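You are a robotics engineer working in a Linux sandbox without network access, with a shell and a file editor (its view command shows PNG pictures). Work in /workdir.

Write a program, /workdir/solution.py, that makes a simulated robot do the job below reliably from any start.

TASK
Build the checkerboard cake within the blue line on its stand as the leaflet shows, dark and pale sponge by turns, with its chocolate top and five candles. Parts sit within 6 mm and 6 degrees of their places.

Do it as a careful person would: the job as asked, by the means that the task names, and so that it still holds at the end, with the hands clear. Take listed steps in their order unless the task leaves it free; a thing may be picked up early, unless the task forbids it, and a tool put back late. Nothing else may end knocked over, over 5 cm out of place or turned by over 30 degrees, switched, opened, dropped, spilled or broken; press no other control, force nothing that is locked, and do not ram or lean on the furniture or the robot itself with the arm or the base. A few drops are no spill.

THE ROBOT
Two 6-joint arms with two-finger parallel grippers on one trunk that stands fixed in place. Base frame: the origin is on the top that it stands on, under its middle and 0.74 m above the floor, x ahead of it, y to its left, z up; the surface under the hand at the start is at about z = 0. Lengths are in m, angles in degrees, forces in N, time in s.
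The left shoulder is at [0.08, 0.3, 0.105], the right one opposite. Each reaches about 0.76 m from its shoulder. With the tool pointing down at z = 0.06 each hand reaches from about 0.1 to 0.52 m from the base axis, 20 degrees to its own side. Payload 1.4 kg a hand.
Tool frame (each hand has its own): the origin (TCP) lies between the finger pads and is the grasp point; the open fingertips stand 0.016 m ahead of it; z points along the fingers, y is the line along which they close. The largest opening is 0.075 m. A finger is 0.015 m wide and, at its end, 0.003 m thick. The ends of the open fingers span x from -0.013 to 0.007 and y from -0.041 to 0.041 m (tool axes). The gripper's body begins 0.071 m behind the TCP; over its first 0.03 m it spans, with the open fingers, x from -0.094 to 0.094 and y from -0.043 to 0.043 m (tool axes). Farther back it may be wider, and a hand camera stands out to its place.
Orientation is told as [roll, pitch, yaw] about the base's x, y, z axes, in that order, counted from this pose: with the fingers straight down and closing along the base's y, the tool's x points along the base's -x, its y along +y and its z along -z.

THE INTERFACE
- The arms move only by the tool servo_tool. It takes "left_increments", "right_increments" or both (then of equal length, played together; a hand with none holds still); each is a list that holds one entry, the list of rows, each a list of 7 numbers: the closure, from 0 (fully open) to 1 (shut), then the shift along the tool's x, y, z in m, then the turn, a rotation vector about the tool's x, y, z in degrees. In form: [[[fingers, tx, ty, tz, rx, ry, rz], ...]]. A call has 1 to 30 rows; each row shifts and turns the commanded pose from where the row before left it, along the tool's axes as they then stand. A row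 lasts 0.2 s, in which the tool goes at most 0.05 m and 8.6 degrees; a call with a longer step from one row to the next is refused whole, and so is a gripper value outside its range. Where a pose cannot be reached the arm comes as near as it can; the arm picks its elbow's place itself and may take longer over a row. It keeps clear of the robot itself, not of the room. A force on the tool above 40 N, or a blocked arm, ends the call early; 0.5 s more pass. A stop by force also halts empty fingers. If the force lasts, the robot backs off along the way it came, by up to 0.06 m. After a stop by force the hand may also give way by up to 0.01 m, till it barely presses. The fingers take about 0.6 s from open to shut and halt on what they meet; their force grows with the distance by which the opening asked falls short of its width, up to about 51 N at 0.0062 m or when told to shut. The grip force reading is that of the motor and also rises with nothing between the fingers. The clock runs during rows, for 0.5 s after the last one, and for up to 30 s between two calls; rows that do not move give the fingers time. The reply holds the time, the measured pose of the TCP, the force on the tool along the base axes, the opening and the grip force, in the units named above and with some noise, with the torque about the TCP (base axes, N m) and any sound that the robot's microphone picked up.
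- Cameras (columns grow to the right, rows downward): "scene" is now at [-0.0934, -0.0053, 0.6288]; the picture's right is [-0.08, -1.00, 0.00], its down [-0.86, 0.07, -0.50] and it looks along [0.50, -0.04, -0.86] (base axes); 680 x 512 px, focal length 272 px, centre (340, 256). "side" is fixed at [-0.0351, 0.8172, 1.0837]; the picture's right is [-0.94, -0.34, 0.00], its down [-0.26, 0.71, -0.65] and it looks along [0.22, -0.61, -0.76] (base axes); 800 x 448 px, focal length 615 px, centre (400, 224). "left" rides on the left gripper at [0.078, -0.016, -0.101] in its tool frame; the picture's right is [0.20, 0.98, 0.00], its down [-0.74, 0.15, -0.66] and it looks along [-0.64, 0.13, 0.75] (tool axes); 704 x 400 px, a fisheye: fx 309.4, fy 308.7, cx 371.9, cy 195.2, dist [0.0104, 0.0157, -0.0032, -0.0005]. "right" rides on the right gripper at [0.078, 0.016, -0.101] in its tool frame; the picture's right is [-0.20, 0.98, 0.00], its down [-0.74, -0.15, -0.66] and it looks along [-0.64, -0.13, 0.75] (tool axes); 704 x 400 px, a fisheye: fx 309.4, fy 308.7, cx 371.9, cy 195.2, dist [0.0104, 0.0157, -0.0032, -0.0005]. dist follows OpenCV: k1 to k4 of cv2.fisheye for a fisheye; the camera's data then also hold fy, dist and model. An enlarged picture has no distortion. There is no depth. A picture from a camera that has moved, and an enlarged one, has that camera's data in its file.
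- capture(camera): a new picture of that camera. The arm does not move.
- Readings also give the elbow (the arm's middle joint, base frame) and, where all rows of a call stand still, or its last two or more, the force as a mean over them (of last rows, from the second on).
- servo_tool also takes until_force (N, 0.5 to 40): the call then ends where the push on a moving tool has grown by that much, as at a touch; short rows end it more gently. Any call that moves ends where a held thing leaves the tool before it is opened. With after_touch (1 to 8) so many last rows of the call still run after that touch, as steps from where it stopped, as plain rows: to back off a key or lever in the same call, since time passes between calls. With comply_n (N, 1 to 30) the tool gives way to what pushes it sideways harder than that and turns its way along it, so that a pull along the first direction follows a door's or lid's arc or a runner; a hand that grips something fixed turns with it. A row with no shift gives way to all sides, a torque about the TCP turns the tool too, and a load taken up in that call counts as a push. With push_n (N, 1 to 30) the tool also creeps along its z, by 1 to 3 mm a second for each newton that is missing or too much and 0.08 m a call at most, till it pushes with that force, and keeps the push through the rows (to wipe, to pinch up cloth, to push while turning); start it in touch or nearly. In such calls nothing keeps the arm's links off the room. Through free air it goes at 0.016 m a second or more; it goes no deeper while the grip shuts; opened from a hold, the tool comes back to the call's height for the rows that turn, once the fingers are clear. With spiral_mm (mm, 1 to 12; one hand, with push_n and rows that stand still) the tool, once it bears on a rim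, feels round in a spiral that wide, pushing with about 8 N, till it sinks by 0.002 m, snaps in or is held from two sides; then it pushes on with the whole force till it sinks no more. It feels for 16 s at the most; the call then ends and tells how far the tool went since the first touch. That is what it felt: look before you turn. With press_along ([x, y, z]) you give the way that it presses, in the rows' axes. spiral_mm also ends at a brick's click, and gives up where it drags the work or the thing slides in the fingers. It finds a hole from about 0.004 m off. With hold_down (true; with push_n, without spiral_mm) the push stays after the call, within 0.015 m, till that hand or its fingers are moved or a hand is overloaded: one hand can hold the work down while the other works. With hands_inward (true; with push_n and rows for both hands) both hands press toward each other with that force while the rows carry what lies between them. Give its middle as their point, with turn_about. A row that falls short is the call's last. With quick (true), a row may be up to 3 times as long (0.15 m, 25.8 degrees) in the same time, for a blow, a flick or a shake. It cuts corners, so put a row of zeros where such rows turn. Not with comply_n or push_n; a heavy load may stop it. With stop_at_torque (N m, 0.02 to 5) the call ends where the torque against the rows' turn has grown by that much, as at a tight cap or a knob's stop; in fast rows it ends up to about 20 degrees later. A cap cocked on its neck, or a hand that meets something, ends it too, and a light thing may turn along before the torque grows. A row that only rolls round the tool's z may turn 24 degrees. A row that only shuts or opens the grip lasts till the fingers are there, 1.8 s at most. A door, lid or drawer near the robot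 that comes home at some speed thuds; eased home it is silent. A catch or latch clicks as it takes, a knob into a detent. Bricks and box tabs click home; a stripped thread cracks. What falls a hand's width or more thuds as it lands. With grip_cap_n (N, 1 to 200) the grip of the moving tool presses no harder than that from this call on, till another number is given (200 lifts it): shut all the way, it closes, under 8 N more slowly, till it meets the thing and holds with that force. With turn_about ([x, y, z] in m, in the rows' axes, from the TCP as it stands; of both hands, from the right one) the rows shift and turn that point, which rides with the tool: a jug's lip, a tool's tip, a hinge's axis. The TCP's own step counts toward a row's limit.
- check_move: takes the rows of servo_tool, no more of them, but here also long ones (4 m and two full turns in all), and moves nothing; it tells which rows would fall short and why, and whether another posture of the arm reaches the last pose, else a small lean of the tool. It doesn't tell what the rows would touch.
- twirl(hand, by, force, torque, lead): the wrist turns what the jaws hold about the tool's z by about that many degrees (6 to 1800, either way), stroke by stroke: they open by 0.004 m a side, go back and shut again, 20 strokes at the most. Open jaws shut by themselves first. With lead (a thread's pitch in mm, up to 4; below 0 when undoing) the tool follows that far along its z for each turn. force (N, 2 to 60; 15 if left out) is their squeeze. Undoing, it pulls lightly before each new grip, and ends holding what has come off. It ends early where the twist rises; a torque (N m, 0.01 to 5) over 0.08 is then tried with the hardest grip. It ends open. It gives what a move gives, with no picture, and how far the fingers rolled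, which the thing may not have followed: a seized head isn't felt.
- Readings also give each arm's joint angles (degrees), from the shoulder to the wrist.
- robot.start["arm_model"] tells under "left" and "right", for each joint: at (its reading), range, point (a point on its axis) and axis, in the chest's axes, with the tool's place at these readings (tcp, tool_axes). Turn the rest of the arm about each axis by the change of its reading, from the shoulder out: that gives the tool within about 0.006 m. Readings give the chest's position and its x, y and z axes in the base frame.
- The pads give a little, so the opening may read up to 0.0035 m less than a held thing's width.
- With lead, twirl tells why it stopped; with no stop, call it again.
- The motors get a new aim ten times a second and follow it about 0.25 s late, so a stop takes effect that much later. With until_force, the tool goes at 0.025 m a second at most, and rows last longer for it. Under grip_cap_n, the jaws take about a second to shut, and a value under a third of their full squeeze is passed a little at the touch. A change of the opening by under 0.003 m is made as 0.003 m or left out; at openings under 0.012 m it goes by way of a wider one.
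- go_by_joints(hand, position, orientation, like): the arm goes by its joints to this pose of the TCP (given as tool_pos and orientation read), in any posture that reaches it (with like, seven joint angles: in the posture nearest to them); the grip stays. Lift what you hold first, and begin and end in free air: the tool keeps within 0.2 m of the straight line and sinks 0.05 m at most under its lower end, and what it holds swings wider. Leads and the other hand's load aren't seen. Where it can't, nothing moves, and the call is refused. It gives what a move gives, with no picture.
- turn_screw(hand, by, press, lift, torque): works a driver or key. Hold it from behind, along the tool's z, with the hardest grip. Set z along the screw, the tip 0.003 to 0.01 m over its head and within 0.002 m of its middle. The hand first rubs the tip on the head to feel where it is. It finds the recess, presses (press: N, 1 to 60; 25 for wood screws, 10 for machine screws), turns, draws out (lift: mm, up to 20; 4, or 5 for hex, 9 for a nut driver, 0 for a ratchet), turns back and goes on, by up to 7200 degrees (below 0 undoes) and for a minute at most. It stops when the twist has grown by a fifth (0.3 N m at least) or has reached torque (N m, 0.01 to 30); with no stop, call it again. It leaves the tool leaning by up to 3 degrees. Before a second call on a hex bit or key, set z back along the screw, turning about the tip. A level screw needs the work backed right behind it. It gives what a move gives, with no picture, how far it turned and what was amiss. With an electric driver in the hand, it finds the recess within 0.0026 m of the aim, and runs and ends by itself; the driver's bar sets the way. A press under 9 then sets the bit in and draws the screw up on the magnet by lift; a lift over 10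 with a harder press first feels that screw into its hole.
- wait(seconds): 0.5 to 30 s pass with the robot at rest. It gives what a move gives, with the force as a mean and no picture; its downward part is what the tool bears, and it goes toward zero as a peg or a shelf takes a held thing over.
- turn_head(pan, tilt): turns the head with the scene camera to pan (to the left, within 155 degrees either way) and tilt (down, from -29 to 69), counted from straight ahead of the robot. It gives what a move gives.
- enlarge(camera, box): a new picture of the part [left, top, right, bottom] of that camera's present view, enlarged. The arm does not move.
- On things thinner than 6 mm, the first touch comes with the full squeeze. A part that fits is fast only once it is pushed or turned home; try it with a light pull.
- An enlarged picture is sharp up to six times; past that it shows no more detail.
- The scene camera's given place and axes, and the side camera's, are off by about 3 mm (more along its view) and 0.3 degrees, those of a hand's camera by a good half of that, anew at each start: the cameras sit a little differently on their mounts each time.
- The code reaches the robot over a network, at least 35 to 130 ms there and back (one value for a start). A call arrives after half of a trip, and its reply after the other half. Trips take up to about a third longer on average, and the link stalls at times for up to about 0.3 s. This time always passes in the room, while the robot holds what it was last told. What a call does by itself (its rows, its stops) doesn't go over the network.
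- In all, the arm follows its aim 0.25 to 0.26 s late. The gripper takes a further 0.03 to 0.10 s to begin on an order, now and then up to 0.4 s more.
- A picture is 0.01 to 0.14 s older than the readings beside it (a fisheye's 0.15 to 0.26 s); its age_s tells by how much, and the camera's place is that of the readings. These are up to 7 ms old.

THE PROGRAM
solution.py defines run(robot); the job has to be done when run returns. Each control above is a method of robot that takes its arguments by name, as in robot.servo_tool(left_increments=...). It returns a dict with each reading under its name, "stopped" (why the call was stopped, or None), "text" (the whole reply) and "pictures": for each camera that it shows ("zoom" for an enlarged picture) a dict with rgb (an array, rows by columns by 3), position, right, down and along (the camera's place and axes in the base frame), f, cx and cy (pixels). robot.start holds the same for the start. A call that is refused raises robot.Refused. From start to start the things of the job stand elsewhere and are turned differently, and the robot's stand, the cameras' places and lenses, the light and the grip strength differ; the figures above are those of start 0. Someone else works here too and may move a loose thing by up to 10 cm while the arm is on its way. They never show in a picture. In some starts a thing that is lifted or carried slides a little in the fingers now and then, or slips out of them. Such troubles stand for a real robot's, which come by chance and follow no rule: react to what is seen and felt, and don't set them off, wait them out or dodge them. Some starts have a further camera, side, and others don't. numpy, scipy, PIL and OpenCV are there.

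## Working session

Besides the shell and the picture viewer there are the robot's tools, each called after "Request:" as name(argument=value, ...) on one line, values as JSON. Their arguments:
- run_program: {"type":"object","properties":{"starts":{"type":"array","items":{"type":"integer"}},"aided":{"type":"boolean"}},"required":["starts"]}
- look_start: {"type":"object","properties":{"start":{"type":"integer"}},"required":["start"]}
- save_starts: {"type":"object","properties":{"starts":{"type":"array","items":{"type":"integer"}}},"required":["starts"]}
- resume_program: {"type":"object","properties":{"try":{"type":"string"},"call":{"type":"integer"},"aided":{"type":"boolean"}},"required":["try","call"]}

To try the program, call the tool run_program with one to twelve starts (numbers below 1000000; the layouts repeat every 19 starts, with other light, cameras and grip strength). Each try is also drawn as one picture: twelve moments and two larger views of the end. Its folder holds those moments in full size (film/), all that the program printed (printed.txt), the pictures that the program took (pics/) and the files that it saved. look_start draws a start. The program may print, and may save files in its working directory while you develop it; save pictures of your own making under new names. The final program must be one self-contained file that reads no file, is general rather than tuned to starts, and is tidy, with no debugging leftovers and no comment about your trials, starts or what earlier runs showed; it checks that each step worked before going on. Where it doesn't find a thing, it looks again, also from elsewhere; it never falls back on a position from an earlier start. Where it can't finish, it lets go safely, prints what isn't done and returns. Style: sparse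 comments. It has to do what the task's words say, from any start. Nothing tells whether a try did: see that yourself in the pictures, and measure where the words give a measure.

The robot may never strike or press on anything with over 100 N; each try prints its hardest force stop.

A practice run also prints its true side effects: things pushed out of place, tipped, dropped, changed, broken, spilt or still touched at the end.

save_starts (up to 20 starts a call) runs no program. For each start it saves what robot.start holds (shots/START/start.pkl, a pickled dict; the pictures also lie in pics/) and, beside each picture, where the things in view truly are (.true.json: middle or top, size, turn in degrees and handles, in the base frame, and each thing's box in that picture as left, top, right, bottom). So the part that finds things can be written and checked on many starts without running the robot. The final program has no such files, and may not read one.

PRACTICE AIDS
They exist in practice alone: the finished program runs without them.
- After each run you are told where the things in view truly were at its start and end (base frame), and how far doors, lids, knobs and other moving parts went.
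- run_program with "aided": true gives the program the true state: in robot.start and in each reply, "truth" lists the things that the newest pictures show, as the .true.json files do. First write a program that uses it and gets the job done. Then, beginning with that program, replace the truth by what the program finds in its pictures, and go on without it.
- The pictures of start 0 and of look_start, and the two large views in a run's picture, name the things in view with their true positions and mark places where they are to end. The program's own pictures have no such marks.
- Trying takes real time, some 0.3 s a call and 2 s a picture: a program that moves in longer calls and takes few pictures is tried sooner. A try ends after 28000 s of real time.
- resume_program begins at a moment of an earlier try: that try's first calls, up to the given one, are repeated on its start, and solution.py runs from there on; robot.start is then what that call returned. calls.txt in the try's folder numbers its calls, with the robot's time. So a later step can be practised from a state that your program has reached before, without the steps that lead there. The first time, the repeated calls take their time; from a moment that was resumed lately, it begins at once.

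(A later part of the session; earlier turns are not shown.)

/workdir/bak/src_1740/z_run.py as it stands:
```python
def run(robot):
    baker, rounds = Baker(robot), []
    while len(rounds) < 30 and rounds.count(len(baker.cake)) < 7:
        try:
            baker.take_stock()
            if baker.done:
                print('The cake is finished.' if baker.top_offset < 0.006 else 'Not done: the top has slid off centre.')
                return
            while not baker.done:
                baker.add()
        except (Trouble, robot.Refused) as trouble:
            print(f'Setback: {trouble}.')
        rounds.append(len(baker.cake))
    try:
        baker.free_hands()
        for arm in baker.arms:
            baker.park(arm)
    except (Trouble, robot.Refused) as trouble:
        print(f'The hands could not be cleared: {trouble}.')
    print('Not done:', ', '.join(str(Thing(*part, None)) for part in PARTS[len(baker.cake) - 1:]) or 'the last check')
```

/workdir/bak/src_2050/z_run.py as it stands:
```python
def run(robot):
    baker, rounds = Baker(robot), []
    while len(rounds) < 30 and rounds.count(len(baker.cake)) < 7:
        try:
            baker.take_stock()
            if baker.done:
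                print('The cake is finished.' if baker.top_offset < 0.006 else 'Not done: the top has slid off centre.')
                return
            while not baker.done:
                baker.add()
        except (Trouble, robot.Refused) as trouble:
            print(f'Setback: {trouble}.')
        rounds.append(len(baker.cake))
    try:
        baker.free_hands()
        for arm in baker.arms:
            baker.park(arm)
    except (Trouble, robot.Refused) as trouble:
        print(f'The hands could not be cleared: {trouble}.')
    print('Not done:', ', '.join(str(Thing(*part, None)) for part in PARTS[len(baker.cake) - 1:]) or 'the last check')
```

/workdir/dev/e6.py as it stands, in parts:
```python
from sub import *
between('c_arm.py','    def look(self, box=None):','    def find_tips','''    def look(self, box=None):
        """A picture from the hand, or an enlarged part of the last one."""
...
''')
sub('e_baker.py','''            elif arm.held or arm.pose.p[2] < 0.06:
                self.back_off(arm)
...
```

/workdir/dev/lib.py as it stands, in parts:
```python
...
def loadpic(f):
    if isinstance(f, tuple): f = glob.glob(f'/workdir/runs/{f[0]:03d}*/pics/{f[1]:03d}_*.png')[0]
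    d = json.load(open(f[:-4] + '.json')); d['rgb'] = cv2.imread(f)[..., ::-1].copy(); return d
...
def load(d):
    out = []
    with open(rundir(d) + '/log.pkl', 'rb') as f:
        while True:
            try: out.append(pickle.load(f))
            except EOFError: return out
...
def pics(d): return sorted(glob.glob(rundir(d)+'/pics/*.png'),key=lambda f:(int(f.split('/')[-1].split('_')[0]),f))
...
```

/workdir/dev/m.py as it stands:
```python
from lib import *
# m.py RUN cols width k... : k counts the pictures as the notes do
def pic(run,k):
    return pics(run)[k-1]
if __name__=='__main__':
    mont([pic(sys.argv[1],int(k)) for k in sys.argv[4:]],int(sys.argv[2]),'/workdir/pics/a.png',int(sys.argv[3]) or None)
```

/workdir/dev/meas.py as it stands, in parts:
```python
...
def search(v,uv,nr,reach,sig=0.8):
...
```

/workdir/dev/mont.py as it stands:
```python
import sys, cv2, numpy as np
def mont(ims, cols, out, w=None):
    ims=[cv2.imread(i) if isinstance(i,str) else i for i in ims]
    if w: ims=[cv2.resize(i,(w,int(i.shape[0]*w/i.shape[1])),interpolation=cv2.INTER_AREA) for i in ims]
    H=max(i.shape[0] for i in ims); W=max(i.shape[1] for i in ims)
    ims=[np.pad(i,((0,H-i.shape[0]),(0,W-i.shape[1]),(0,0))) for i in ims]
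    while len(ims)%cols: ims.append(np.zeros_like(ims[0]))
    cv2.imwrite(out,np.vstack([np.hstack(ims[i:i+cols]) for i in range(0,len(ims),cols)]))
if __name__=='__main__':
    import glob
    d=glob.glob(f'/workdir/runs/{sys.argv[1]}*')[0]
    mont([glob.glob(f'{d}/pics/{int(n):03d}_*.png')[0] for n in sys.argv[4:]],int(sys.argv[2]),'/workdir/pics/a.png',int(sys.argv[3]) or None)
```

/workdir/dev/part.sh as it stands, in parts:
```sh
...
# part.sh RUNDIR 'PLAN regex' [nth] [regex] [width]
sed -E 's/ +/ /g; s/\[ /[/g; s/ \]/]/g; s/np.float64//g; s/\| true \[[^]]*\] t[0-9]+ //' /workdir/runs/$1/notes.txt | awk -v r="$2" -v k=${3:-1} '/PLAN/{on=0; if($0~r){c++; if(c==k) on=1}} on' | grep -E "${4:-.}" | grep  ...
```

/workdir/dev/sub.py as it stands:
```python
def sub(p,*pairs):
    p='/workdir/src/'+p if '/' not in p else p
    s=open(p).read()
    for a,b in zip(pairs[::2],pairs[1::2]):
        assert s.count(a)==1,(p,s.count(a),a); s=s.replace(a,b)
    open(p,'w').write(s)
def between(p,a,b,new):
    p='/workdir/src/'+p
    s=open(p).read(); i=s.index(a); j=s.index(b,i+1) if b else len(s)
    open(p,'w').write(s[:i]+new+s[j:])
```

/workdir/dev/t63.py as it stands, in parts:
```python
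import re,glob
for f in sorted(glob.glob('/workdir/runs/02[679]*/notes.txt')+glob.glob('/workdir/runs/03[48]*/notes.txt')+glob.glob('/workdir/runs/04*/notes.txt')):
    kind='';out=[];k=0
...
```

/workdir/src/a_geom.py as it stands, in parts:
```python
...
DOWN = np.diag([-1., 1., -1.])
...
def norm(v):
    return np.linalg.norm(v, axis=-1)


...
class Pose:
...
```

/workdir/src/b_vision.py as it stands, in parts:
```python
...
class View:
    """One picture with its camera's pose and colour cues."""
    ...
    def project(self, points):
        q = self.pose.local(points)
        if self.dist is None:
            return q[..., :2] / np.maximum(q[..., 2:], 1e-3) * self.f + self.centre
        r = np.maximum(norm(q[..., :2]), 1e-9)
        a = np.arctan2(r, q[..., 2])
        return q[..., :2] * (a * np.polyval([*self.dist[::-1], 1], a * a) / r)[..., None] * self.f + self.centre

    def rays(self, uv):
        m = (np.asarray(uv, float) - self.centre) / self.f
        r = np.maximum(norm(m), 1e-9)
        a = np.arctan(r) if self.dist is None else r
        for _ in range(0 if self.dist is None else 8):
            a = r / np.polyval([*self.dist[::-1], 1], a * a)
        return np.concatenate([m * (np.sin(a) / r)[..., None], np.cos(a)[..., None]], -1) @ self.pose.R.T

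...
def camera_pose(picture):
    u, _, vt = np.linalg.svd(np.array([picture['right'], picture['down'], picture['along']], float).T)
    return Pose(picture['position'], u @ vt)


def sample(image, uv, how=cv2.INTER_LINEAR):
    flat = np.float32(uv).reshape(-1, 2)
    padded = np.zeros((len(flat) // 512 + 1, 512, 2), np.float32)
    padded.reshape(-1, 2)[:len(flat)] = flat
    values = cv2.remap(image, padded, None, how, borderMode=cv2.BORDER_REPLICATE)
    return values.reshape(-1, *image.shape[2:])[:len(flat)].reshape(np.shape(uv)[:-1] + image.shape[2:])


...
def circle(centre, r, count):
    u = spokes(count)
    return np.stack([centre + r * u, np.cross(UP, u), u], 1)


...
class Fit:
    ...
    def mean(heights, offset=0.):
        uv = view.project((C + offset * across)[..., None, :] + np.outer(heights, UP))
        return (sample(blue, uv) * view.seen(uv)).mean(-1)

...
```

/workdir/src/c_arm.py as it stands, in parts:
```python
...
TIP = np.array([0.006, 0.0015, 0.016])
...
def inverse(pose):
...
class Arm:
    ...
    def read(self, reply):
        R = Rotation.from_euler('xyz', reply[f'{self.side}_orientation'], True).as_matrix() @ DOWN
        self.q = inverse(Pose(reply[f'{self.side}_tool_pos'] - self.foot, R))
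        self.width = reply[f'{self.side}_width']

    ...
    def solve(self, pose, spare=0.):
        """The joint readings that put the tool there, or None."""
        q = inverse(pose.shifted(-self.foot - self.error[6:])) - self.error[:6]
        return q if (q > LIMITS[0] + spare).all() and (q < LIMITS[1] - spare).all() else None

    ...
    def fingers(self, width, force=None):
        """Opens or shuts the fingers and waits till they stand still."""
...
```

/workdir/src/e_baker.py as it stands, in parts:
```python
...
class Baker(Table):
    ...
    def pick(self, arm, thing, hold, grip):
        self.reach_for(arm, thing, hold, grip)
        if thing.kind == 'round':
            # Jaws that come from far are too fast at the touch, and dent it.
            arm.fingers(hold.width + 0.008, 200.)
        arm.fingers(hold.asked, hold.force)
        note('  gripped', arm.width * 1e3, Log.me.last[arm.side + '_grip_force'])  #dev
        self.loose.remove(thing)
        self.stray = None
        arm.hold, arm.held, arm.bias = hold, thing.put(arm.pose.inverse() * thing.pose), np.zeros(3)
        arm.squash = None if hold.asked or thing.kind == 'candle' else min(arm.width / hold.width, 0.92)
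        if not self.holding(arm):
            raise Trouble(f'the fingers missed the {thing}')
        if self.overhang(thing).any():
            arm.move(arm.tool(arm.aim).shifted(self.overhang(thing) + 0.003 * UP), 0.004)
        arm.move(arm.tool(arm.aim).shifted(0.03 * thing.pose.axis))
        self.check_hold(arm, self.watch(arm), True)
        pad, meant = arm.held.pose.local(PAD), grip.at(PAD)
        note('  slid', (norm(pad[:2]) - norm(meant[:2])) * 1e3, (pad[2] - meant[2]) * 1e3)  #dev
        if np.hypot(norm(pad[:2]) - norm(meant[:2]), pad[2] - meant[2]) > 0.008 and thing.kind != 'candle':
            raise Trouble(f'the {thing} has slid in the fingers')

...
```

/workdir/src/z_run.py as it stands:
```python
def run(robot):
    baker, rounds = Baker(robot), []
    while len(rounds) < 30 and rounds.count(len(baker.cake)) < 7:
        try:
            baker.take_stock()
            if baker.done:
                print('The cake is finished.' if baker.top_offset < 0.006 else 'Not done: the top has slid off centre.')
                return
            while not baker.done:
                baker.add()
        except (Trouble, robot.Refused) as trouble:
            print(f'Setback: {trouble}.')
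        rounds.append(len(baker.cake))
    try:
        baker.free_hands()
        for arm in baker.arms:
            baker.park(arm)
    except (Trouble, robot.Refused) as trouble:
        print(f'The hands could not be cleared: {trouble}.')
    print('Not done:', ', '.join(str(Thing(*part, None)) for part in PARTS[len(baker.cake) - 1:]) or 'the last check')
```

View /workdir/pics/a.png

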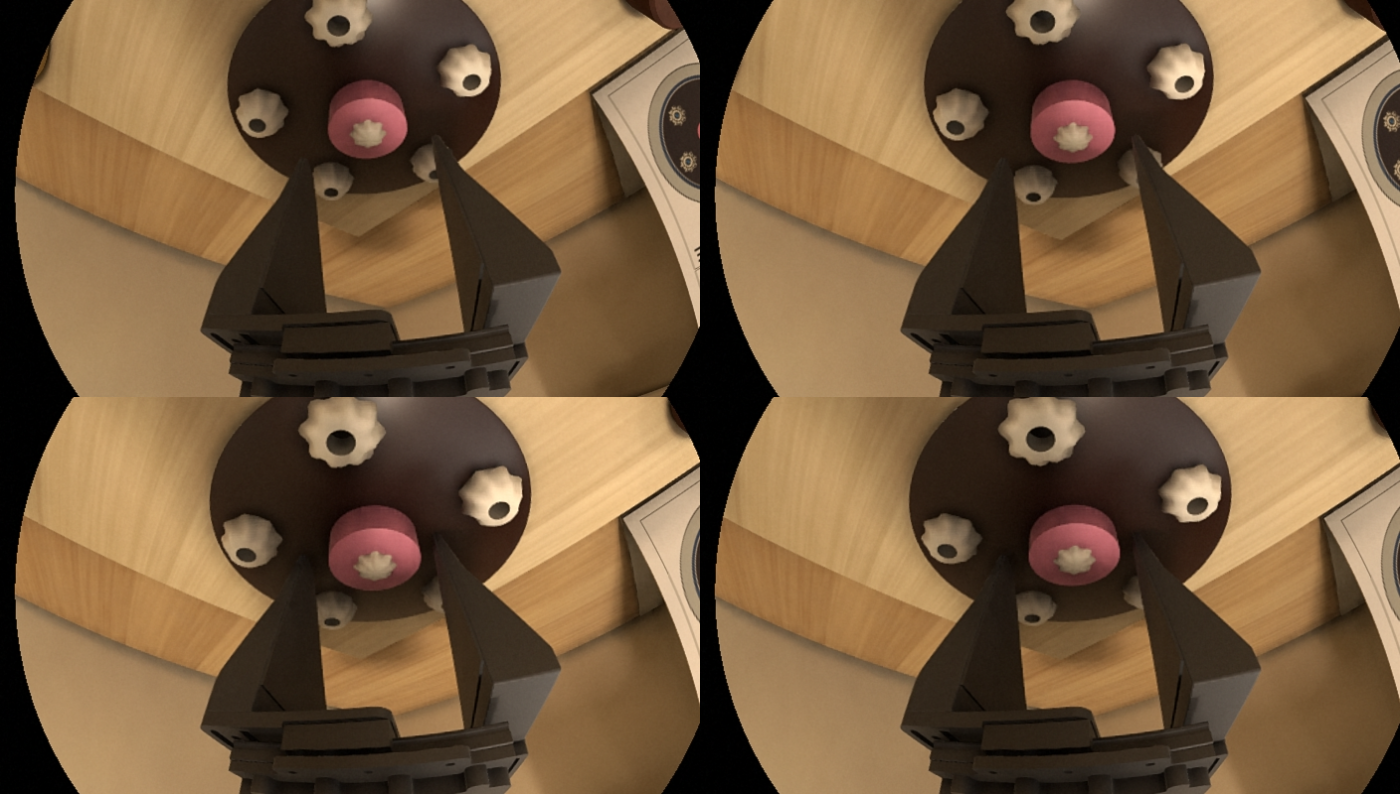

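```bash
cd /workdir; grep -H " tips " runs/03[48]*/notes.txt runs/04*/notes.txt | sed -E 's/runs.//; s/\/notes.txt//; s/np.float64//g; s/ +/ /g; s/\[ /[/g' | awk '{printf "%s%s", $0, (NR%2? "\t":"\n")}' | sed 's/tips //g; s/[()]//g'; cd dev; python3 m.py 042_start2 1 1400 18
```

```text
034_start20:c31 p17 [-2.2 1.8 3.3] [0.11, 0.11]	034_start20:c76 p34 [2.6 -0.6 -0.4] [0.19, 0.19]
034_start23:c31 p17 [-2. 0.1 3.3] [0.06, 0.06]	034_start23:c76 p35 [0.3 -2.2 -0.4] [0.28, 0.28]
034_start25:c28 p16 [1. -1.8 0.6] [0.14, 0.14]	034_start26:c28 p16 [1.6 1. -0.5] [0.13, 0.13]
034_start26:c237 p94 [0.2 2.8 2.9] [0.17, 0.17]	034_start27:c28 p16 [1.5 -0.7 0.4] [0.09, 0.09]
034_start27:c216 p88 [0.8 0.3 -0.9] [0.17, 0.17]	034_start28:c28 p16 [0.3 -1.2 0. ] [0.22, 0.22]
034_start28:c219 p88 [2.8 1.1 0.9] [0.4, 0.4]	034_start29:c24 p15 [-1.1 -0.8 2. ] [0.16, 0.16]
034_start29:c95 p41 [0.3 1.6 1.1] [0.05, 0.05]	034_start30:c28 p16 [-1.9 1.6 2.2] [0.06, 0.06]
034_start30:c75 p34 [0.1 -1.1 0.1] [0.01, 0.01]	034_start31:c28 p16 [0.5 2.7 3.6] [0.14, 0.14]
034_start31:c80 p36 [-0.4 -1.1 -1.4] [0.16, 0.16]	034_start32:c24 p15 [-1.3 1.5 5.6] [0.06, 0.06]
034_start32:c88 p39 [4.2 0.8 -1.4] [0.0, 0.0]	034_start37:c24 p15 [0.4 -0.6 2.2] [0.04, 0.04]
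034_start37:c66 p32 [-1.8 -0.7 3. ] [0.14, 0.14]	034_start41:c31 p17 [1.1 1.1 1.6] [0.03, 0.03]
034_start41:c88 p39 [0.1 1.4 -0.3] [0.01, 0.01]	038_start19:c31 p17 [2.4 -0.2 -0.4] [0.05, 0.05]
038_start19:c70 p33 [-2.3 -1.9 1.6] [0.13, 0.13]	038_start20:c31 p17 [-1.9 1.7 3. ] [0.09, 0.09]
038_start20:c73 p34 [2.7 -1. -0.5] [0.03, 0.03]	038_start21:c28 p16 [-2.1 0.1 0.5] [0.07, 0.07]
038_start24:c28 p16 [-1.9 -1.5 -1.5] [0.04, 0.04]	038_start29:c24 p15 [-0.6 -0.9 2.3] [0.14, 0.14]
038_start29:c67 p32 [0.4 1.8 1.3] [0.16, 0.16]	038_start31:c28 p16 [0.4 2.7 3.7] [0.19, 0.19]
038_start31:c73 p33 [0.2 -1.1 -1.5] [0.26, 0.26]	038_start32:c24 p15 [-1.1 1.4 5.6] [0.13, 0.13]
038_start32:c77 p34 [4. 0.7 -1.1] [0.03, 0.03]	038_start33:c28 p16 [-0.4 -0.3 0.9] [0.15, 0.15]
038_start34:c28 p16 [-4. 1.1 1.8] [0.15, 0.15]	038_start35:c28 p16 [-2.1 -0.5 2.8] [0.17, 0.17]
038_start36:c28 p16 [0.5 0.5 2.1] [0.03, 0.03]	038_start39:c31 p17 [1.2 -1.1 3.7] [0.03, 0.03]
038_start39:c84 p38 [-1. -2.8 0.5] [0.02, 0.02]	041_start50:c32 p18 [-2.5 1.8 3.7] [0.01, 0.01]
041_start50:c73 p35 [0.5 1.2 -0.2] [0.11, 0.11]	041_start51:c28 p17 [-1.2 -1.1 4.1] [0.02, 0.02]
041_start51:c68 p33 [2.2 -1.4 -3.6] [0.25, 0.25]	041_start57:c35 p19 [0.8 0.3 -1.6] [0.12, 0.12]
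041_start57:c87 p40 [-0.5 -1.6 -0.2] [0.17, 0.17]	041_start58:c35 p19 [2.5 1.9 -0.4] [0.11, 0.11]
041_start58:c78 p36 [-2. 0.1 1.5] [0.08, 0.08]	042_start0:c35 p19 [-2.7 -2.5 2.6] [0.1, 0.1]
042_start2:c32 p18 [-4.1 -2.9 6.8] [0.36, 0.36]	042_start3:c35 p19 [1.2 -1. -2.3] [0.0, 0.0]
042_start5:c32 p18 [-0.5 -0.2 0.8] [0.04, 0.04]	042_start8:c32 p18 [-0.5 -1.5 0.5] [0.13, 0.13]
042_start9:c32 p18 [-2.3 -0.2 2.1] [0.05, 0.05]	
```

View /workdir/pics/a.png

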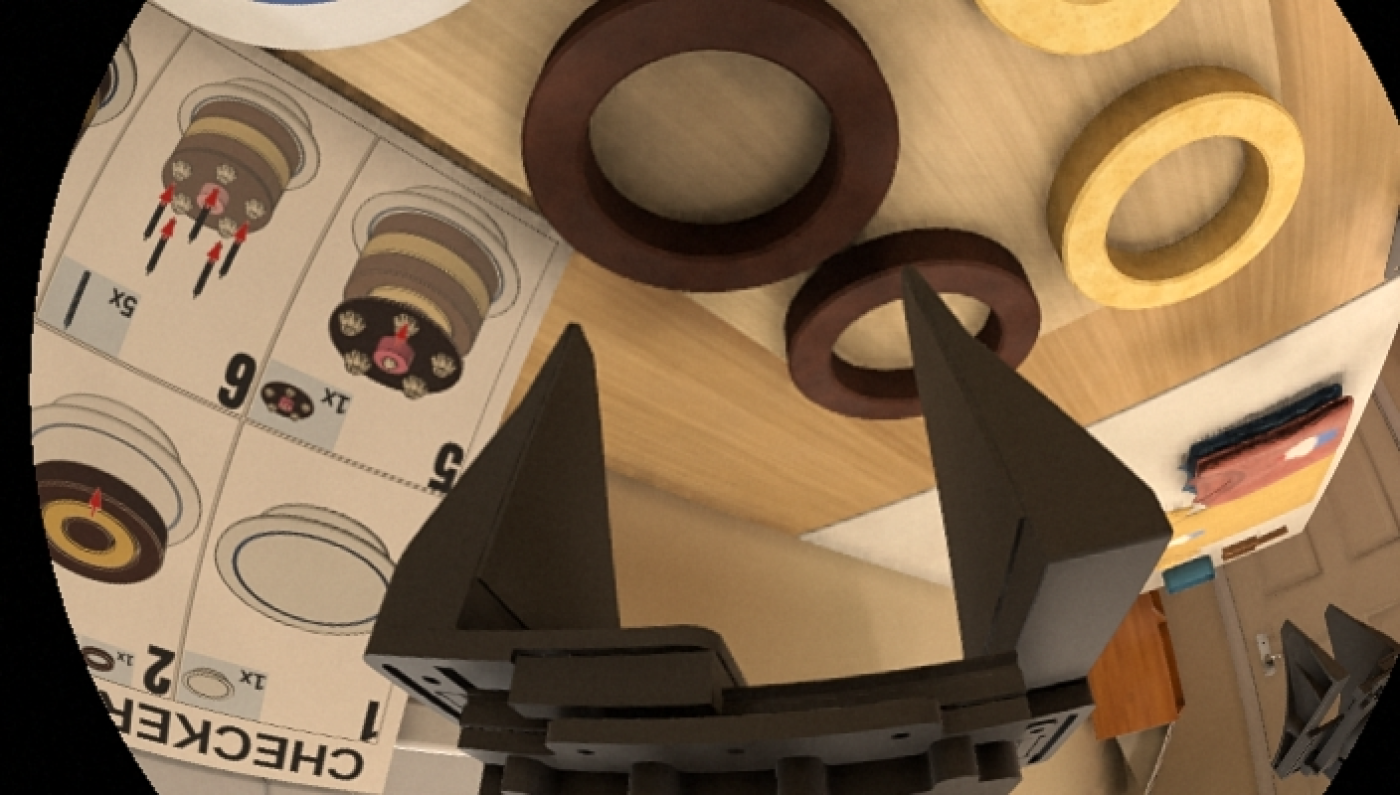

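```bash
cd /workdir/dev; cat > t64.py <<'EOF'
from lib import *
run=sys.argv[1]; P=[f for f in pics(run)]
nums=list(map(int,sys.argv[2:]))
fs=[f for f in P if int(f.split('/')[-1].split('_')[0]) in nums]; print([f.split('/')[-1] for f in fs])
V=[View(loadpic(f)) for f in fs]
light=np.max([v.image[...,1] for v in V],0)
ims=[]
for im in [light]+[v.image[...,1] for v in V]:
    a=im[140:200,255:325]; b=im[110:170,425:495]
    ims.append(cv2.resize(np.vstack([a,b]),None,fx=3,fy=3,interpolation=cv2.INTER_CUBIC))
cv2.imwrite('/workdir/pics/a.png',np.clip(np.hstack(ims)*1.3,0,255).astype(np.uint8))
for n,name,kw,r in load(run):
    if name=='servo_tool' and 18<n<34 and 'right_increments' in kw: print(n,r['right_width'],kw['right_increments'][0][0][0])
print({k:v for k,v in loadpic(fs[-1]).items() if k in('f','fy','cx','cy','dist')})
EOF
python3 t64.py 042_start2 13 14 15 16 17 18
```

```text
['014_zoom.png', '016_zoom.png']
20 0.0749 0.0
21 0.0749 0.0
23 0.0749 0.0
25 0.0749 0.0
27 0.0749 0.0
29 0.0749 0.0
31 0.0749 0.0
33 0.0581 0.23178807947019864
{'f': 907.2, 'cx': 341.7, 'cy': 257.7}
```

View /workdir/pics/a.png

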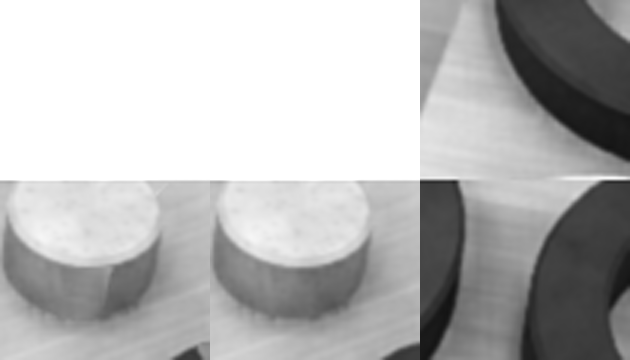

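```bash
cd /workdir/dev; cat m.py; sed -i 's/^fs=.*/fs=[P[n-1] for n in nums]; print([f.split("\/")[-1] for f in fs])/' t64.py; python3 t64.py 042_start2 13 14 15 16 17 18 | sed -n '1p;$p'
```

```text
from lib import *
# m.py RUN cols width k... : k counts the pictures as the notes do
def pic(run,k):
    return pics(run)[k-1]
if __name__=='__main__':
    mont([pic(sys.argv[1],int(k)) for k in sys.argv[4:]],int(sys.argv[2]),'/workdir/pics/a.png',int(sys.argv[3]) or None)
['027_right.png', '030_right.png', '032_right.png', '035_right.png', '037_right.png', '040_right.png']
{'f': 309.4, 'cx': 371.9, 'cy': 195.2, 'fy': 308.7, 'dist': [0.0104, 0.0157, -0.0032, -0.0005]}
```

View /workdir/pics/a.png

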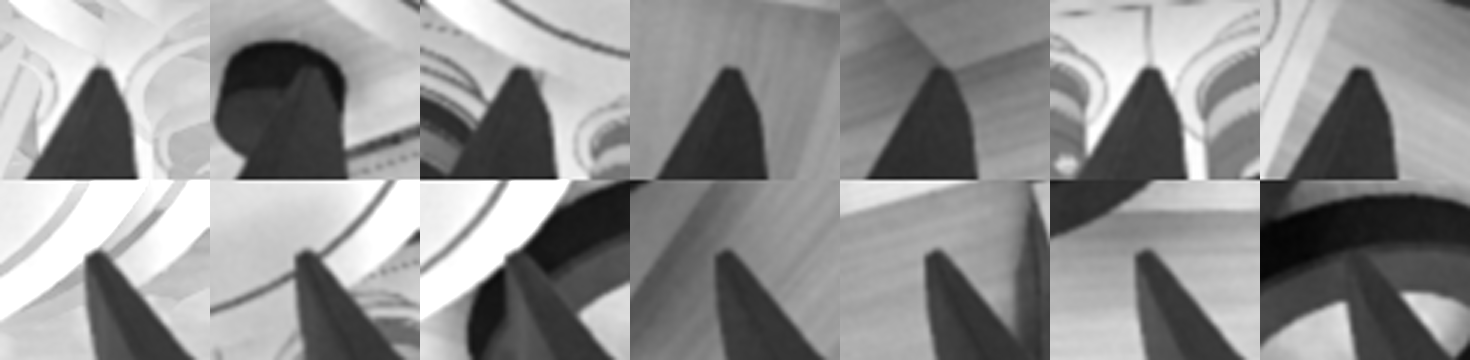

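```bash
cd /workdir/dev; cat > t65.py <<'EOF'
from lib import *
import re
for d in sorted(glob.glob('/workdir/runs/038*')+glob.glob('/workdir/runs/04[12]*')):
    L=load(d.split('/')[-1]); st=L[0][3]
    tips=[np.array(list(map(float,re.search(r'\[([^\]]*)\]',l).group(1).split()))) for l in open(d+'/notes.txt') if ' tips ' in l]
    sides=[l.split()[3] for l in open(d+'/notes.txt') if 'calibrated' in l]
    for side,t in zip(sides,tips):
        R = Rotation.from_euler('xyz', st[f'{side}_orientation'], True).as_matrix() @ DOWN
        m=Pose(st[f'{side}_tool_pos'],R).inverse()*camera_pose(st['pictures'][side])
        print(d[14:],side[0],m.p*1e3,t,m.p*1e3+t,m.axis, st['pictures'][side]['f'])
EOF
python3 t65.py | sort -k2,2 | cut -c1-130
```

```text
038_start19 l [  76.7  -15.7 -101.1] [ 2.4 -0.2 -0.4] [  79.1  -15.9 -101.5] [-0.64  0.13  0.75] 309.4
038_start20 l [  78.    -16.43 -101.1 ] [-1.9  1.7  3. ] [ 76.1  -14.73 -98.1 ] [-0.64  0.14  0.75] 309.4
038_start29 l [  77.84  -15.03 -101.08] [-0.6 -0.9  2.3] [ 77.24 -15.93 -98.78] [-0.64  0.13  0.76] 309.4
038_start31 l [  78.12  -15.33 -101.34] [0.4 2.7 3.7] [ 78.52 -12.63 -97.64] [-0.64  0.13  0.75] 309.4
038_start32 l [  77.16  -15.28 -101.15] [-1.1  1.4  5.6] [ 76.06 -13.88 -95.55] [-0.64  0.13  0.75] 309.4
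038_start39 l [  77.5   -15.63 -101.21] [ 1.2 -1.1  3.7] [ 78.7  -16.73 -97.51] [-0.64  0.13  0.75] 309.4
041_start50 l [  78.22  -16.13 -101.23] [-2.5  1.8  3.7] [ 75.72 -14.33 -97.53] [-0.64  0.13  0.75] 309.4
041_start51 l [  78.17  -15.48 -101.42] [-1.2 -1.1  4.1] [ 76.97 -16.58 -97.32] [-0.64  0.13  0.75] 309.4
041_start57 l [  78.01  -16.4  -101.27] [ 0.8  0.3 -1.6] [  78.81  -16.1  -102.87] [-0.64  0.13  0.75] 309.4
041_start58 l [  76.9   -16.93 -101.12] [ 2.5  1.9 -0.4] [  79.4   -15.03 -101.52] [-0.64  0.13  0.76] 309.4
038_start19 r [ 77.23  15.59 -99.3 ] [-2.3 -1.9  1.6] [ 74.93  13.69 -97.7 ] [-0.64 -0.13  0.75] 309.4
038_start20 r [ 77.75  16.43 -99.89] [ 2.7 -1.  -0.5] [  80.45   15.43 -100.39] [-0.64 -0.13  0.75] 309.4
038_start21 r [ 77.51  15.82 -99.59] [-2.1  0.1  0.5] [ 75.41  15.92 -99.09] [-0.64 -0.13  0.75] 309.4
038_start24 r [ 77.79  15.99 -99.11] [-1.9 -1.5 -1.5] [  75.89   14.49 -100.61] [-0.64 -0.13  0.75] 309.4
038_start29 r [ 77.29  15.99 -99.66] [0.4 1.8 1.3] [ 77.69  17.79 -98.36] [-0.64 -0.13  0.75] 309.4
038_start31 r [ 77.29  16.1  -99.64] [ 0.2 -1.1 -1.5] [  77.49   15.   -101.14] [-0.64 -0.13  0.75] 309.4
038_start32 r [ 77.29  15.89 -99.56] [ 4.   0.7 -1.1] [  81.29   16.59 -100.66] [-0.64 -0.13  0.75] 309.4
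038_start33 r [ 77.07  16.02 -99.9 ] [-0.4 -0.3  0.9] [ 76.67  15.72 -99.  ] [-0.64 -0.13  0.75] 309.4
038_start34 r [  77.99   15.89 -100.09] [-4.   1.1  1.8] [ 73.99  16.99 -98.29] [-0.64 -0.13  0.75] 309.4
038_start35 r [ 77.72  16.33 -99.89] [-2.1 -0.5  2.8] [ 75.62  15.83 -97.09] [-0.64 -0.13  0.75] 309.4
038_start36 r [ 77.56  15.93 -99.76] [0.5 0.5 2.1] [ 78.06  16.43 -97.66] [-0.64 -0.13  0.76] 309.4
038_start39 r [ 77.55  16.13 -99.8 ] [-1.  -2.8  0.5] [ 76.55  13.33 -99.3 ] [-0.64 -0.13  0.75] 309.4
041_start50 r [ 77.58  16.49 -99.23] [ 0.5  1.2 -0.2] [ 78.08  17.69 -99.43] [-0.64 -0.13  0.75] 309.4
041_start51 r [ 77.18  16.29 -99.26] [ 2.2 -1.4 -3.6] [  79.38   14.89 -102.86] [-0.64 -0.13  0.75] 309.4
041_start57 r [ 77.65  16.59 -99.89] [-0.5 -1.6 -0.2] [  77.15   14.99 -100.09] [-0.64 -0.13  0.76] 309.4
041_start58 r [  77.76   16.05 -100.12] [-2.   0.1  1.5] [ 75.76  16.15 -98.62] [-0.64 -0.13  0.75] 309.4
042_start0 r [ 77.55  16.29 -99.79] [-2.7 -2.5  2.6] [ 74.85  13.79 -97.19] [-0.64 -0.13  0.75] 309.4
042_start2 r [ 77.32  15.52 -99.7 ] [-4.1 -2.9  6.8] [ 73.22  12.62 -92.9 ] [-0.64 -0.13  0.75] 309.4
042_start3 r [ 77.7   16.42 -99.44] [ 1.2 -1.  -2.3] [  78.9    15.42 -101.74] [-0.64 -0.13  0.75] 309.4
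042_start5 r [ 77.21  15.9  -99.63] [-0.5 -0.2  0.8] [ 76.71  15.7  -98.83] [-0.64 -0.13  0.75] 309.4
042_start8 r [ 77.32  16.09 -99.57] [-0.5 -1.5  0.5] [ 76.82  14.59 -99.07] [-0.64 -0.13  0.75] 309.4
042_start9 r [ 78.06  15.99 -99.34] [-2.3 -0.2  2.1] [ 75.76  15.79 -97.24] [-0.64 -0.13  0.75] 309.4
```

```bash
cd /workdir/dev; grep -H " tips " ../runs/02*_start2/notes.txt | cut -c1-120; cat > t66.py <<'EOF'
from lib import *
import re
for d in sorted(glob.glob('/workdir/runs/042*')):
    run=d.split('/')[-1]; P=pics(run)
    l=[l for l in open(d+'/notes.txt') if ' tips ' in l][0]; k=int(l.split()[1][1:])
    V=[View(loadpic(P[n-1])) for n in range(k-5,k+1)]
    light=np.max([v.image[...,1] for v in V],0)
    mount=Pose([.078,.016,-.101],np.array([[-0.20, 0.98, 0.00],[-0.74, -0.15, -0.66],[-0.64, -0.13, 0.75]]).T)
    L=load(run); st=L[0][3]
    R = Rotation.from_euler('xyz', st['right_orientation'], True).as_matrix() @ DOWN
    m=Pose(st['right_tool_pos'],R).inverse()*camera_pose(st['pictures']['right'])
    view=View(loadpic(P[k-1]),pose=Pose(mount.p,m.R))
    tips = (TIP + [0, .0749 / 2, 0]) * [[1, 1, 1], [1, -1, 1]]
    out=[];across=[]
    for uv in view.project(tips):
        window = uv + np.stack(np.meshgrid(*[np.arange(-15, 15, 0.25)] * 2), -1)
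        patch = sample(light, window)
        dark = patch < (np.percentile(patch, 4) + np.median(patch[:16])) / 2
        row = len(dark) - np.argmin(dark.sum(1)[::-1] >= 12)
        px=window[row][dark[row]].mean(0); out+=[uv,px]
        ray = view.rays(px); across.append(np.eye(3) - np.outer(ray, ray))
    place = np.linalg.solve(sum(across), sum(m @ tip for m, tip in zip(across, tips)))
    print(run,*out,place*1e3,l.split('tips')[1][:20])
EOF
python3 t66.py
```

```text
../runs/027_start2/notes.txt:c28 p16   tips [-2.4 -1.8  5. ] [np.float64(0.21), np.float64(0.21)]
../runs/029_start2/notes.txt:c28 p16   tips [-1.1 -0.9  2.7] [np.float64(0.09), np.float64(0.09)]
042_start0 [455.6  133.29] [461.35 130.79] [288.37 162.6 ] [288.   160.85] [ 74.87  14.13 -97.37]  [-2.7 -2.5  2.6] [n
042_start2 [455.39 132.78] [462.51 132.53] [288.14 162.02] [287.76 162.27] [ 75.14  13.89 -95.96]  [-4.1 -2.9  6.8] [n
042_start3 [455.04 132.38] [456.04 133.13] [287.85 162.03] [289.6  162.53] [  78.74   15.48 -101.45]  [ 1.2 -1.  -2.3] [n
042_start5 [455.39 132.73] [456.64 132.48] [288.16 162.15] [286.16 162.15] [ 76.47  15.89 -98.72]  [-0.5 -0.2  0.8] [n
042_start8 [455.75 133.31] [459.25 131.31] [288.56 162.79] [289.31 161.54] [ 76.41  14.67 -99.5 ]  [-0.5 -1.5  0.5] [n
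042_start9 [455.26 133.51] [456.88 132.76] [287.95 162.37] [284.45 163.37] [ 75.6   16.   -97.18]  [-2.3 -0.2  2.1] [n
```

```bash
cd /workdir/dev; cat > t67.py <<'EOF'
from lib import *
data=[]
for d in sorted(glob.glob('/workdir/runs/02[79]*')+glob.glob('/workdir/runs/03[48]*')+glob.glob('/workdir/runs/04[12]*')):
    run=d.split('/')[-1]; P=pics(run); lines=open(d+'/notes.txt').read().splitlines()
    st=load(run)[0][3]
    for i,l in enumerate(lines):
        if ' tips ' not in l: continue
        k=int(l.split()[1][1:]); side=P[k-1].split('_')[-1][:-4]
        fs=[f for f in P[k-6:k] if side in f]
        V=[View(loadpic(f)) for f in fs]
        R = Rotation.from_euler('xyz', st[side+'_orientation'], True).as_matrix() @ DOWN
        m=Pose(st[side+'_tool_pos'],R).inverse()*camera_pose(st['pictures'][side])
        view=View(loadpic(P[k-1]),pose=Pose([.078,.016*(1 if side=='right' else -1),-.101],m.R))
        tips = (TIP + [0, .0749 / 2, 0]) * [[1, 1, 1], [1, -1, 1]]
        for uv in view.project(tips):
            window = uv + np.stack(np.meshgrid(*[np.arange(-15, 15, 0.25)] * 2), -1)
            data.append((run,side,uv,np.array([sample(v.image[...,1],window) for v in V])))
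pickle.dump(data,open('/tmp/tips.pkl','wb')); print(len(data))
EOF
python3 t67.py; cat > t68.py <<'EOF'
from lib import *
data=pickle.load(open('/tmp/tips.pkl','rb'))
def tip(patch,level):
    dark=patch<level
    row = len(dark) - np.argmin(dark.sum(1)[::-1] >= 12)
    return np.array([np.nan]*2) if row==len(dark) else np.array([np.nonzero(dark[row])[0].mean(),row])
rules={'old':lambda S:tip(S.max(0),(np.percentile(S.max(0),4)+np.median(S.max(0)[:16]))/2),
 'geo':lambda S:tip(S.max(0),np.sqrt(np.percentile(S.max(0),4)*np.percentile(S.max(0)[:24],10))),
 'x1.8':lambda S:tip(S.max(0),1.8*np.percentile(S.max(0),4)),
 'med':lambda S:tip(np.percentile(S,70,0),np.sqrt(np.percentile(np.percentile(S,70,0),4)*np.median(np.percentile(S,70,0)[:24])))}
res={k:np.array([f(d[3]) for d in data]) for k,f in rules.items()}
ref=np.nanmedian(np.array(list(res.values())),0)
for k,v in res.items(): e=(v-ref)/4; print(k,np.nanmedian(e,0),np.nanpercentile(norm(e),[50,90,97,100]),np.isnan(e).sum())
print('levels',np.percentile([np.percentile(d[3].max(0),4) for d in data],[0,10,50,90,100]),np.percentile([np.percentile(d[3].max(0)[:24],10) for d in data],[0,10,50,90,100]))
worst=np.argsort(-np.nan_to_num(np.max([norm(v-ref) for v in res.values()],0),nan=99))[:24]
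ims=[]
for i in worst:
    im=cv2.cvtColor(np.clip(data[i][3].max(0),0,255).astype(np.uint8),cv2.COLOR_GRAY2BGR); im=cv2.resize(im,None,fx=1.5,fy=1.5)
    for (k,v),c in zip(res.items(),[(0,0,255),(0,255,0),(255,0,0),(0,255,255)]):
        if not np.isnan(v[i]).any(): cv2.circle(im,tuple(np.int32(v[i]*1.5)),2,c,-1)
    cv2.putText(im,data[i][0][:3]+data[i][0][9:]+data[i][1][0],(2,14),0,.45,(255,0,255)); ims.append(im)
cv2.imwrite('/workdir/pics/a.png',np.vstack([np.hstack(ims[j:j+8]) for j in range(0,24,8)]))
EOF
python3 t68.py
```

```text
188
old [ 0.  -0.5] [ 0.52  1.    1.45 12.47] 0
geo [0. 0.] [0.12 0.26 0.38 0.65] 0
x1.8 [0.   0.12] [0.14 0.38 0.5  0.64] 0
med [0. 0.] [0.14 0.4  0.46 1.25] 0
levels [32.27 38.6  45.6  51.52 58.36] [110.94 124.73 159.16 195.56 219.72]
```

View /workdir/pics/a.png

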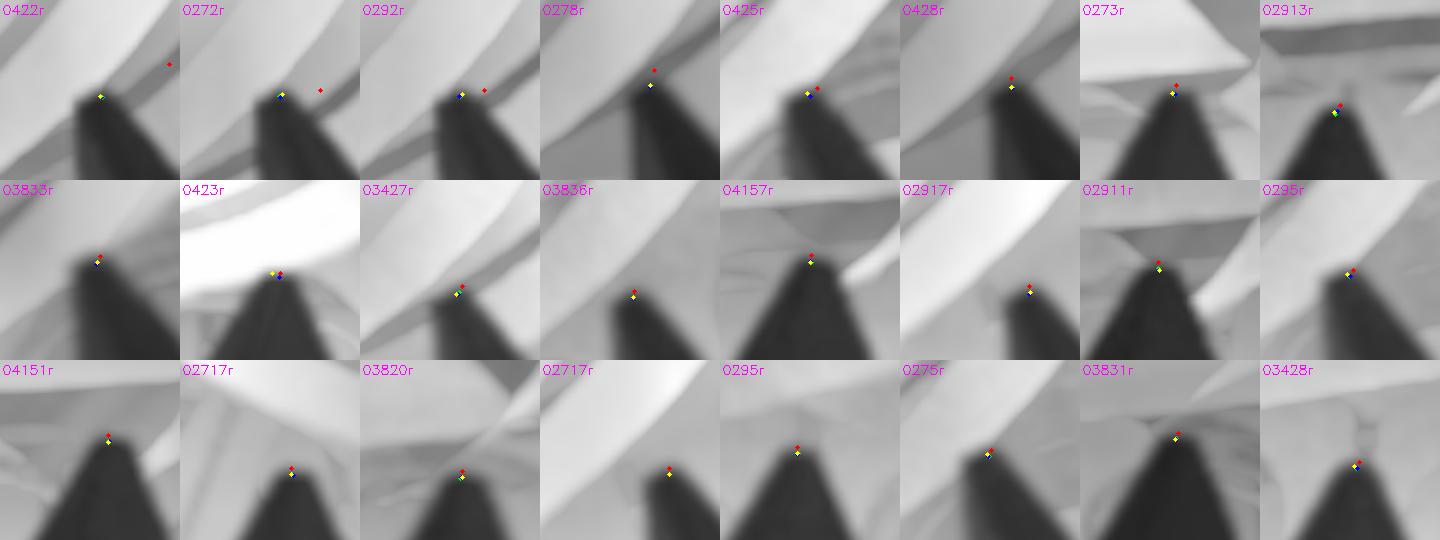

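```bash
cd /workdir/dev; cat > t69.py <<'EOF'
import re,glob,numpy as np,pickle
np.set_printoptions(precision=1,suppress=True,linewidth=200)
for K in (' large ',' round '):
  rows=[]
  for f in sorted(glob.glob('/workdir/runs/03[48]*/notes.txt')+glob.glob('/workdir/runs/041*/notes.txt')):
    kind='';k=0
    for l in open(f):
        if 'PLAN' in l: kind=l.split('PLAN')[1]; k=0
        if K not in kind: continue
        if 'gripped' in l: cur=[float(x) for x in l.split()[3:5]]; k=0
        m=re.search(r' held \S+ \S+ \[([^\]]*)\] \[([^\]]*)\]',l)
        if m:
            v=np.array([float(x) for x in m.group(1).split()]); t=np.array([float(x) for x in m.group(2).split()]); k+=1
            if k==1: cur+=[np.linalg.norm(v),np.linalg.norm(t)]
            if k==2: rows.append(cur+[np.linalg.norm(v),np.linalg.norm(t)])
  A=np.array(rows); A=A[np.argsort(A[:,0])]; print(K,len(A))
  for part in np.array_split(A,7): print(part[0,0],part[-1,0],'F',np.median(part[:,1]),'mean',part[:,2:].mean(0),'max',part[:,2:].max(0))
for f in glob.glob('/workdir/runs/040*/grip.pkl'):
    for k,v in pickle.load(open(f,'rb')).items():
        v=np.array(v)[:,1]
        if 'large' in k and len(v): 
            o=v[np.argsort(v[:,0])]; print(k,[ (p[:,0].mean().round(1),p[:,1].mean().round(1)) for p in np.array_split(o,5)],o[0,:2])
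EOF
python3 t69.py | sed 's/np.float64//g'
```

```text
 large  81
18.8 19.1 F 6.3 mean [2.  1.3 0.8 1.5] max [3.  1.7 1.6 2.3]
19.1 19.3 F 5.9 mean [2.1 1.5 0.6 1.4] max [5.  2.3 1.8 3.1]
19.3 19.5 F 6.05 mean [2.3 1.4 1.  1.4] max [6.  1.9 5.4 2.5]
19.5 19.8 F 5.5 mean [3.2 1.5 1.3 1.5] max [4.6 2.3 4.5 2.8]
19.8 20.3 F 6.0 mean [3.5 1.4 0.8 1.9] max [7.4 1.9 1.6 3.2]
20.3 20.5 F 5.5 mean [2.6 1.5 0.8 1.6] max [6.2 1.9 2.6 2.4]
20.5 21.1 F 4.8 mean [4.4 1.4 0.6 2. ] max [9.5 2.6 1.1 3.2]
 round  76
34.4 40.3 F 3.4 mean [1.  1.4 0.1 1.5] max [1.9 1.7 0.3 2.6]
40.3 40.5 F 3.0 mean [0.9 1.6 0.3 1.3] max [1.5 2.1 0.5 1.8]
40.5 40.6 F 3.1 mean [1.  1.3 0.1 1.2] max [2.1 2.  0.2 2. ]
40.6 40.7 F 2.8 mean [1.2 1.5 0.9 1.3] max [1.7 1.9 7.7 2. ]
40.7 40.8 F 2.7 mean [1.3 1.5 0.6 1.7] max [2.4 2.1 5.2 5.1]
40.9 41.3 F 2.5 mean [1.1 1.6 0.1 1.3] max [1.6 2.3 0.4 2. ]
41.3 41.6 F 2.4 mean [0.9 1.5 0.2 1.3] max [1.7 2.1 0.4 2. ]
dark large ring 0.043 9.0 [((19.9), (7.4)), ((19.9), (7.2)), ((20.3), (7.0)), ((20.5), (6.2)), ((20.6), (5.2))] [19.9  6.5]
pale large ring 0.032 9.0 [((20.3), (6.7)), ((20.3), (6.8)), ((20.5), (7.0)), ((20.6), (6.8)), ((21.0), (5.0))] [20.3  7. ]
dark large ring 0.032 7.0 [((20.6), (4.2)), ((21.2), (3.5)), ((21.3), (3.2)), ((21.6), (3.3)), ((21.8), (3.0))] [20.3  5. ]
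dark large ring 0.043 9.0 [((20.1), (7.0)), ((20.2), (6.8)), ((20.3), (6.3)), ((20.4), (6.4)), ((20.6), (5.2))] [20.1  7.2]
pale large ring 0.032 9.0 [((20.1), (6.9)), ((20.3), (6.7)), ((20.3), (6.8)), ((20.5), (6.4)), ((20.8), (5.1))] [19.9  6.7]
dark large ring 0.032 7.0 [((21.1), (4.1)), ((21.5), (3.4)), ((21.5), (3.4)), ((21.8), (3.5)), ((22.0), (3.3))] [20.3  4.4]
```

```bash
cd /workdir/dev; cat > /tmp/ed3.py <<'EOF'
from sub import *
sub('c_arm.py',
"dark = patch < (np.percentile(patch, 4) + np.median(patch[:16])) / 2",
"dark = patch ** 2 < np.percentile(patch, 4) * np.percentile(patch[:24], 10)")
sub('e_baker.py',
"""        arm.fingers(hold.asked, hold.force)
""","""        for extra in range(6):
            arm.fingers(hold.asked, hold.force + extra)
            # The top is heavy: it slides out unless its knob is seen to give by 5 mm.
            if thing.kind != 'top' or arm.width < hold.width - 0.005:
                break
""")
EOF
PYTHONPATH=/workdir/dev python3 /tmp/ed3.py; cd ..; grep -h TROUBLE runs/03[48]*/notes.txt runs/041*/notes.txt | cut -d' ' -f4- | cut -c1-90 | sed -E 's/(dark|pale) //' | sort | uniq -c | sort -rn; grep -H -E "TROUBLE.*(slid|missed|not seen)" runs/02[79]*/notes.txt runs/03[48]*/notes.txt runs/041*/notes.txt | cut -c6-110
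```

```text
     13 row 1 steps farther than a row can; nothing moved
      6 the top has not stayed in its place
      4 the round is not where it was
      4 the left hand is held up
      4 the fingers are not around the small ring
      3 the small ring is not where it was
      2 the right arm was stopped: out of reach
      2 the large ring is not where it was
      2 the candle cannot be lined up
      2 the cake is not where it was
      1 the small ring has slid in the fingers
      1 the round has not stayed in its place
      1 the round does not go down into its place
      1 the right hand cannot reach its goal
      1 the right arm was stopped: stopped in row 18 (right hand): the held thing left the tool; t
027_start2/notes.txt:c41 p20 TROUBLE the dark large ring has slid in the fingers
027_start2/notes.txt:c86 p34 TROUBLE the dark large ring is not seen in the hand
027_start8/notes.txt:c212 p85 TROUBLE the dark large ring has slid in the fingers
038_start32/notes.txt:c237 p91 TROUBLE the dark small ring has slid in the fingers
```

```bash
cd /workdir; python3 build.py x_full
```

```text
x_full 1632 lines
```

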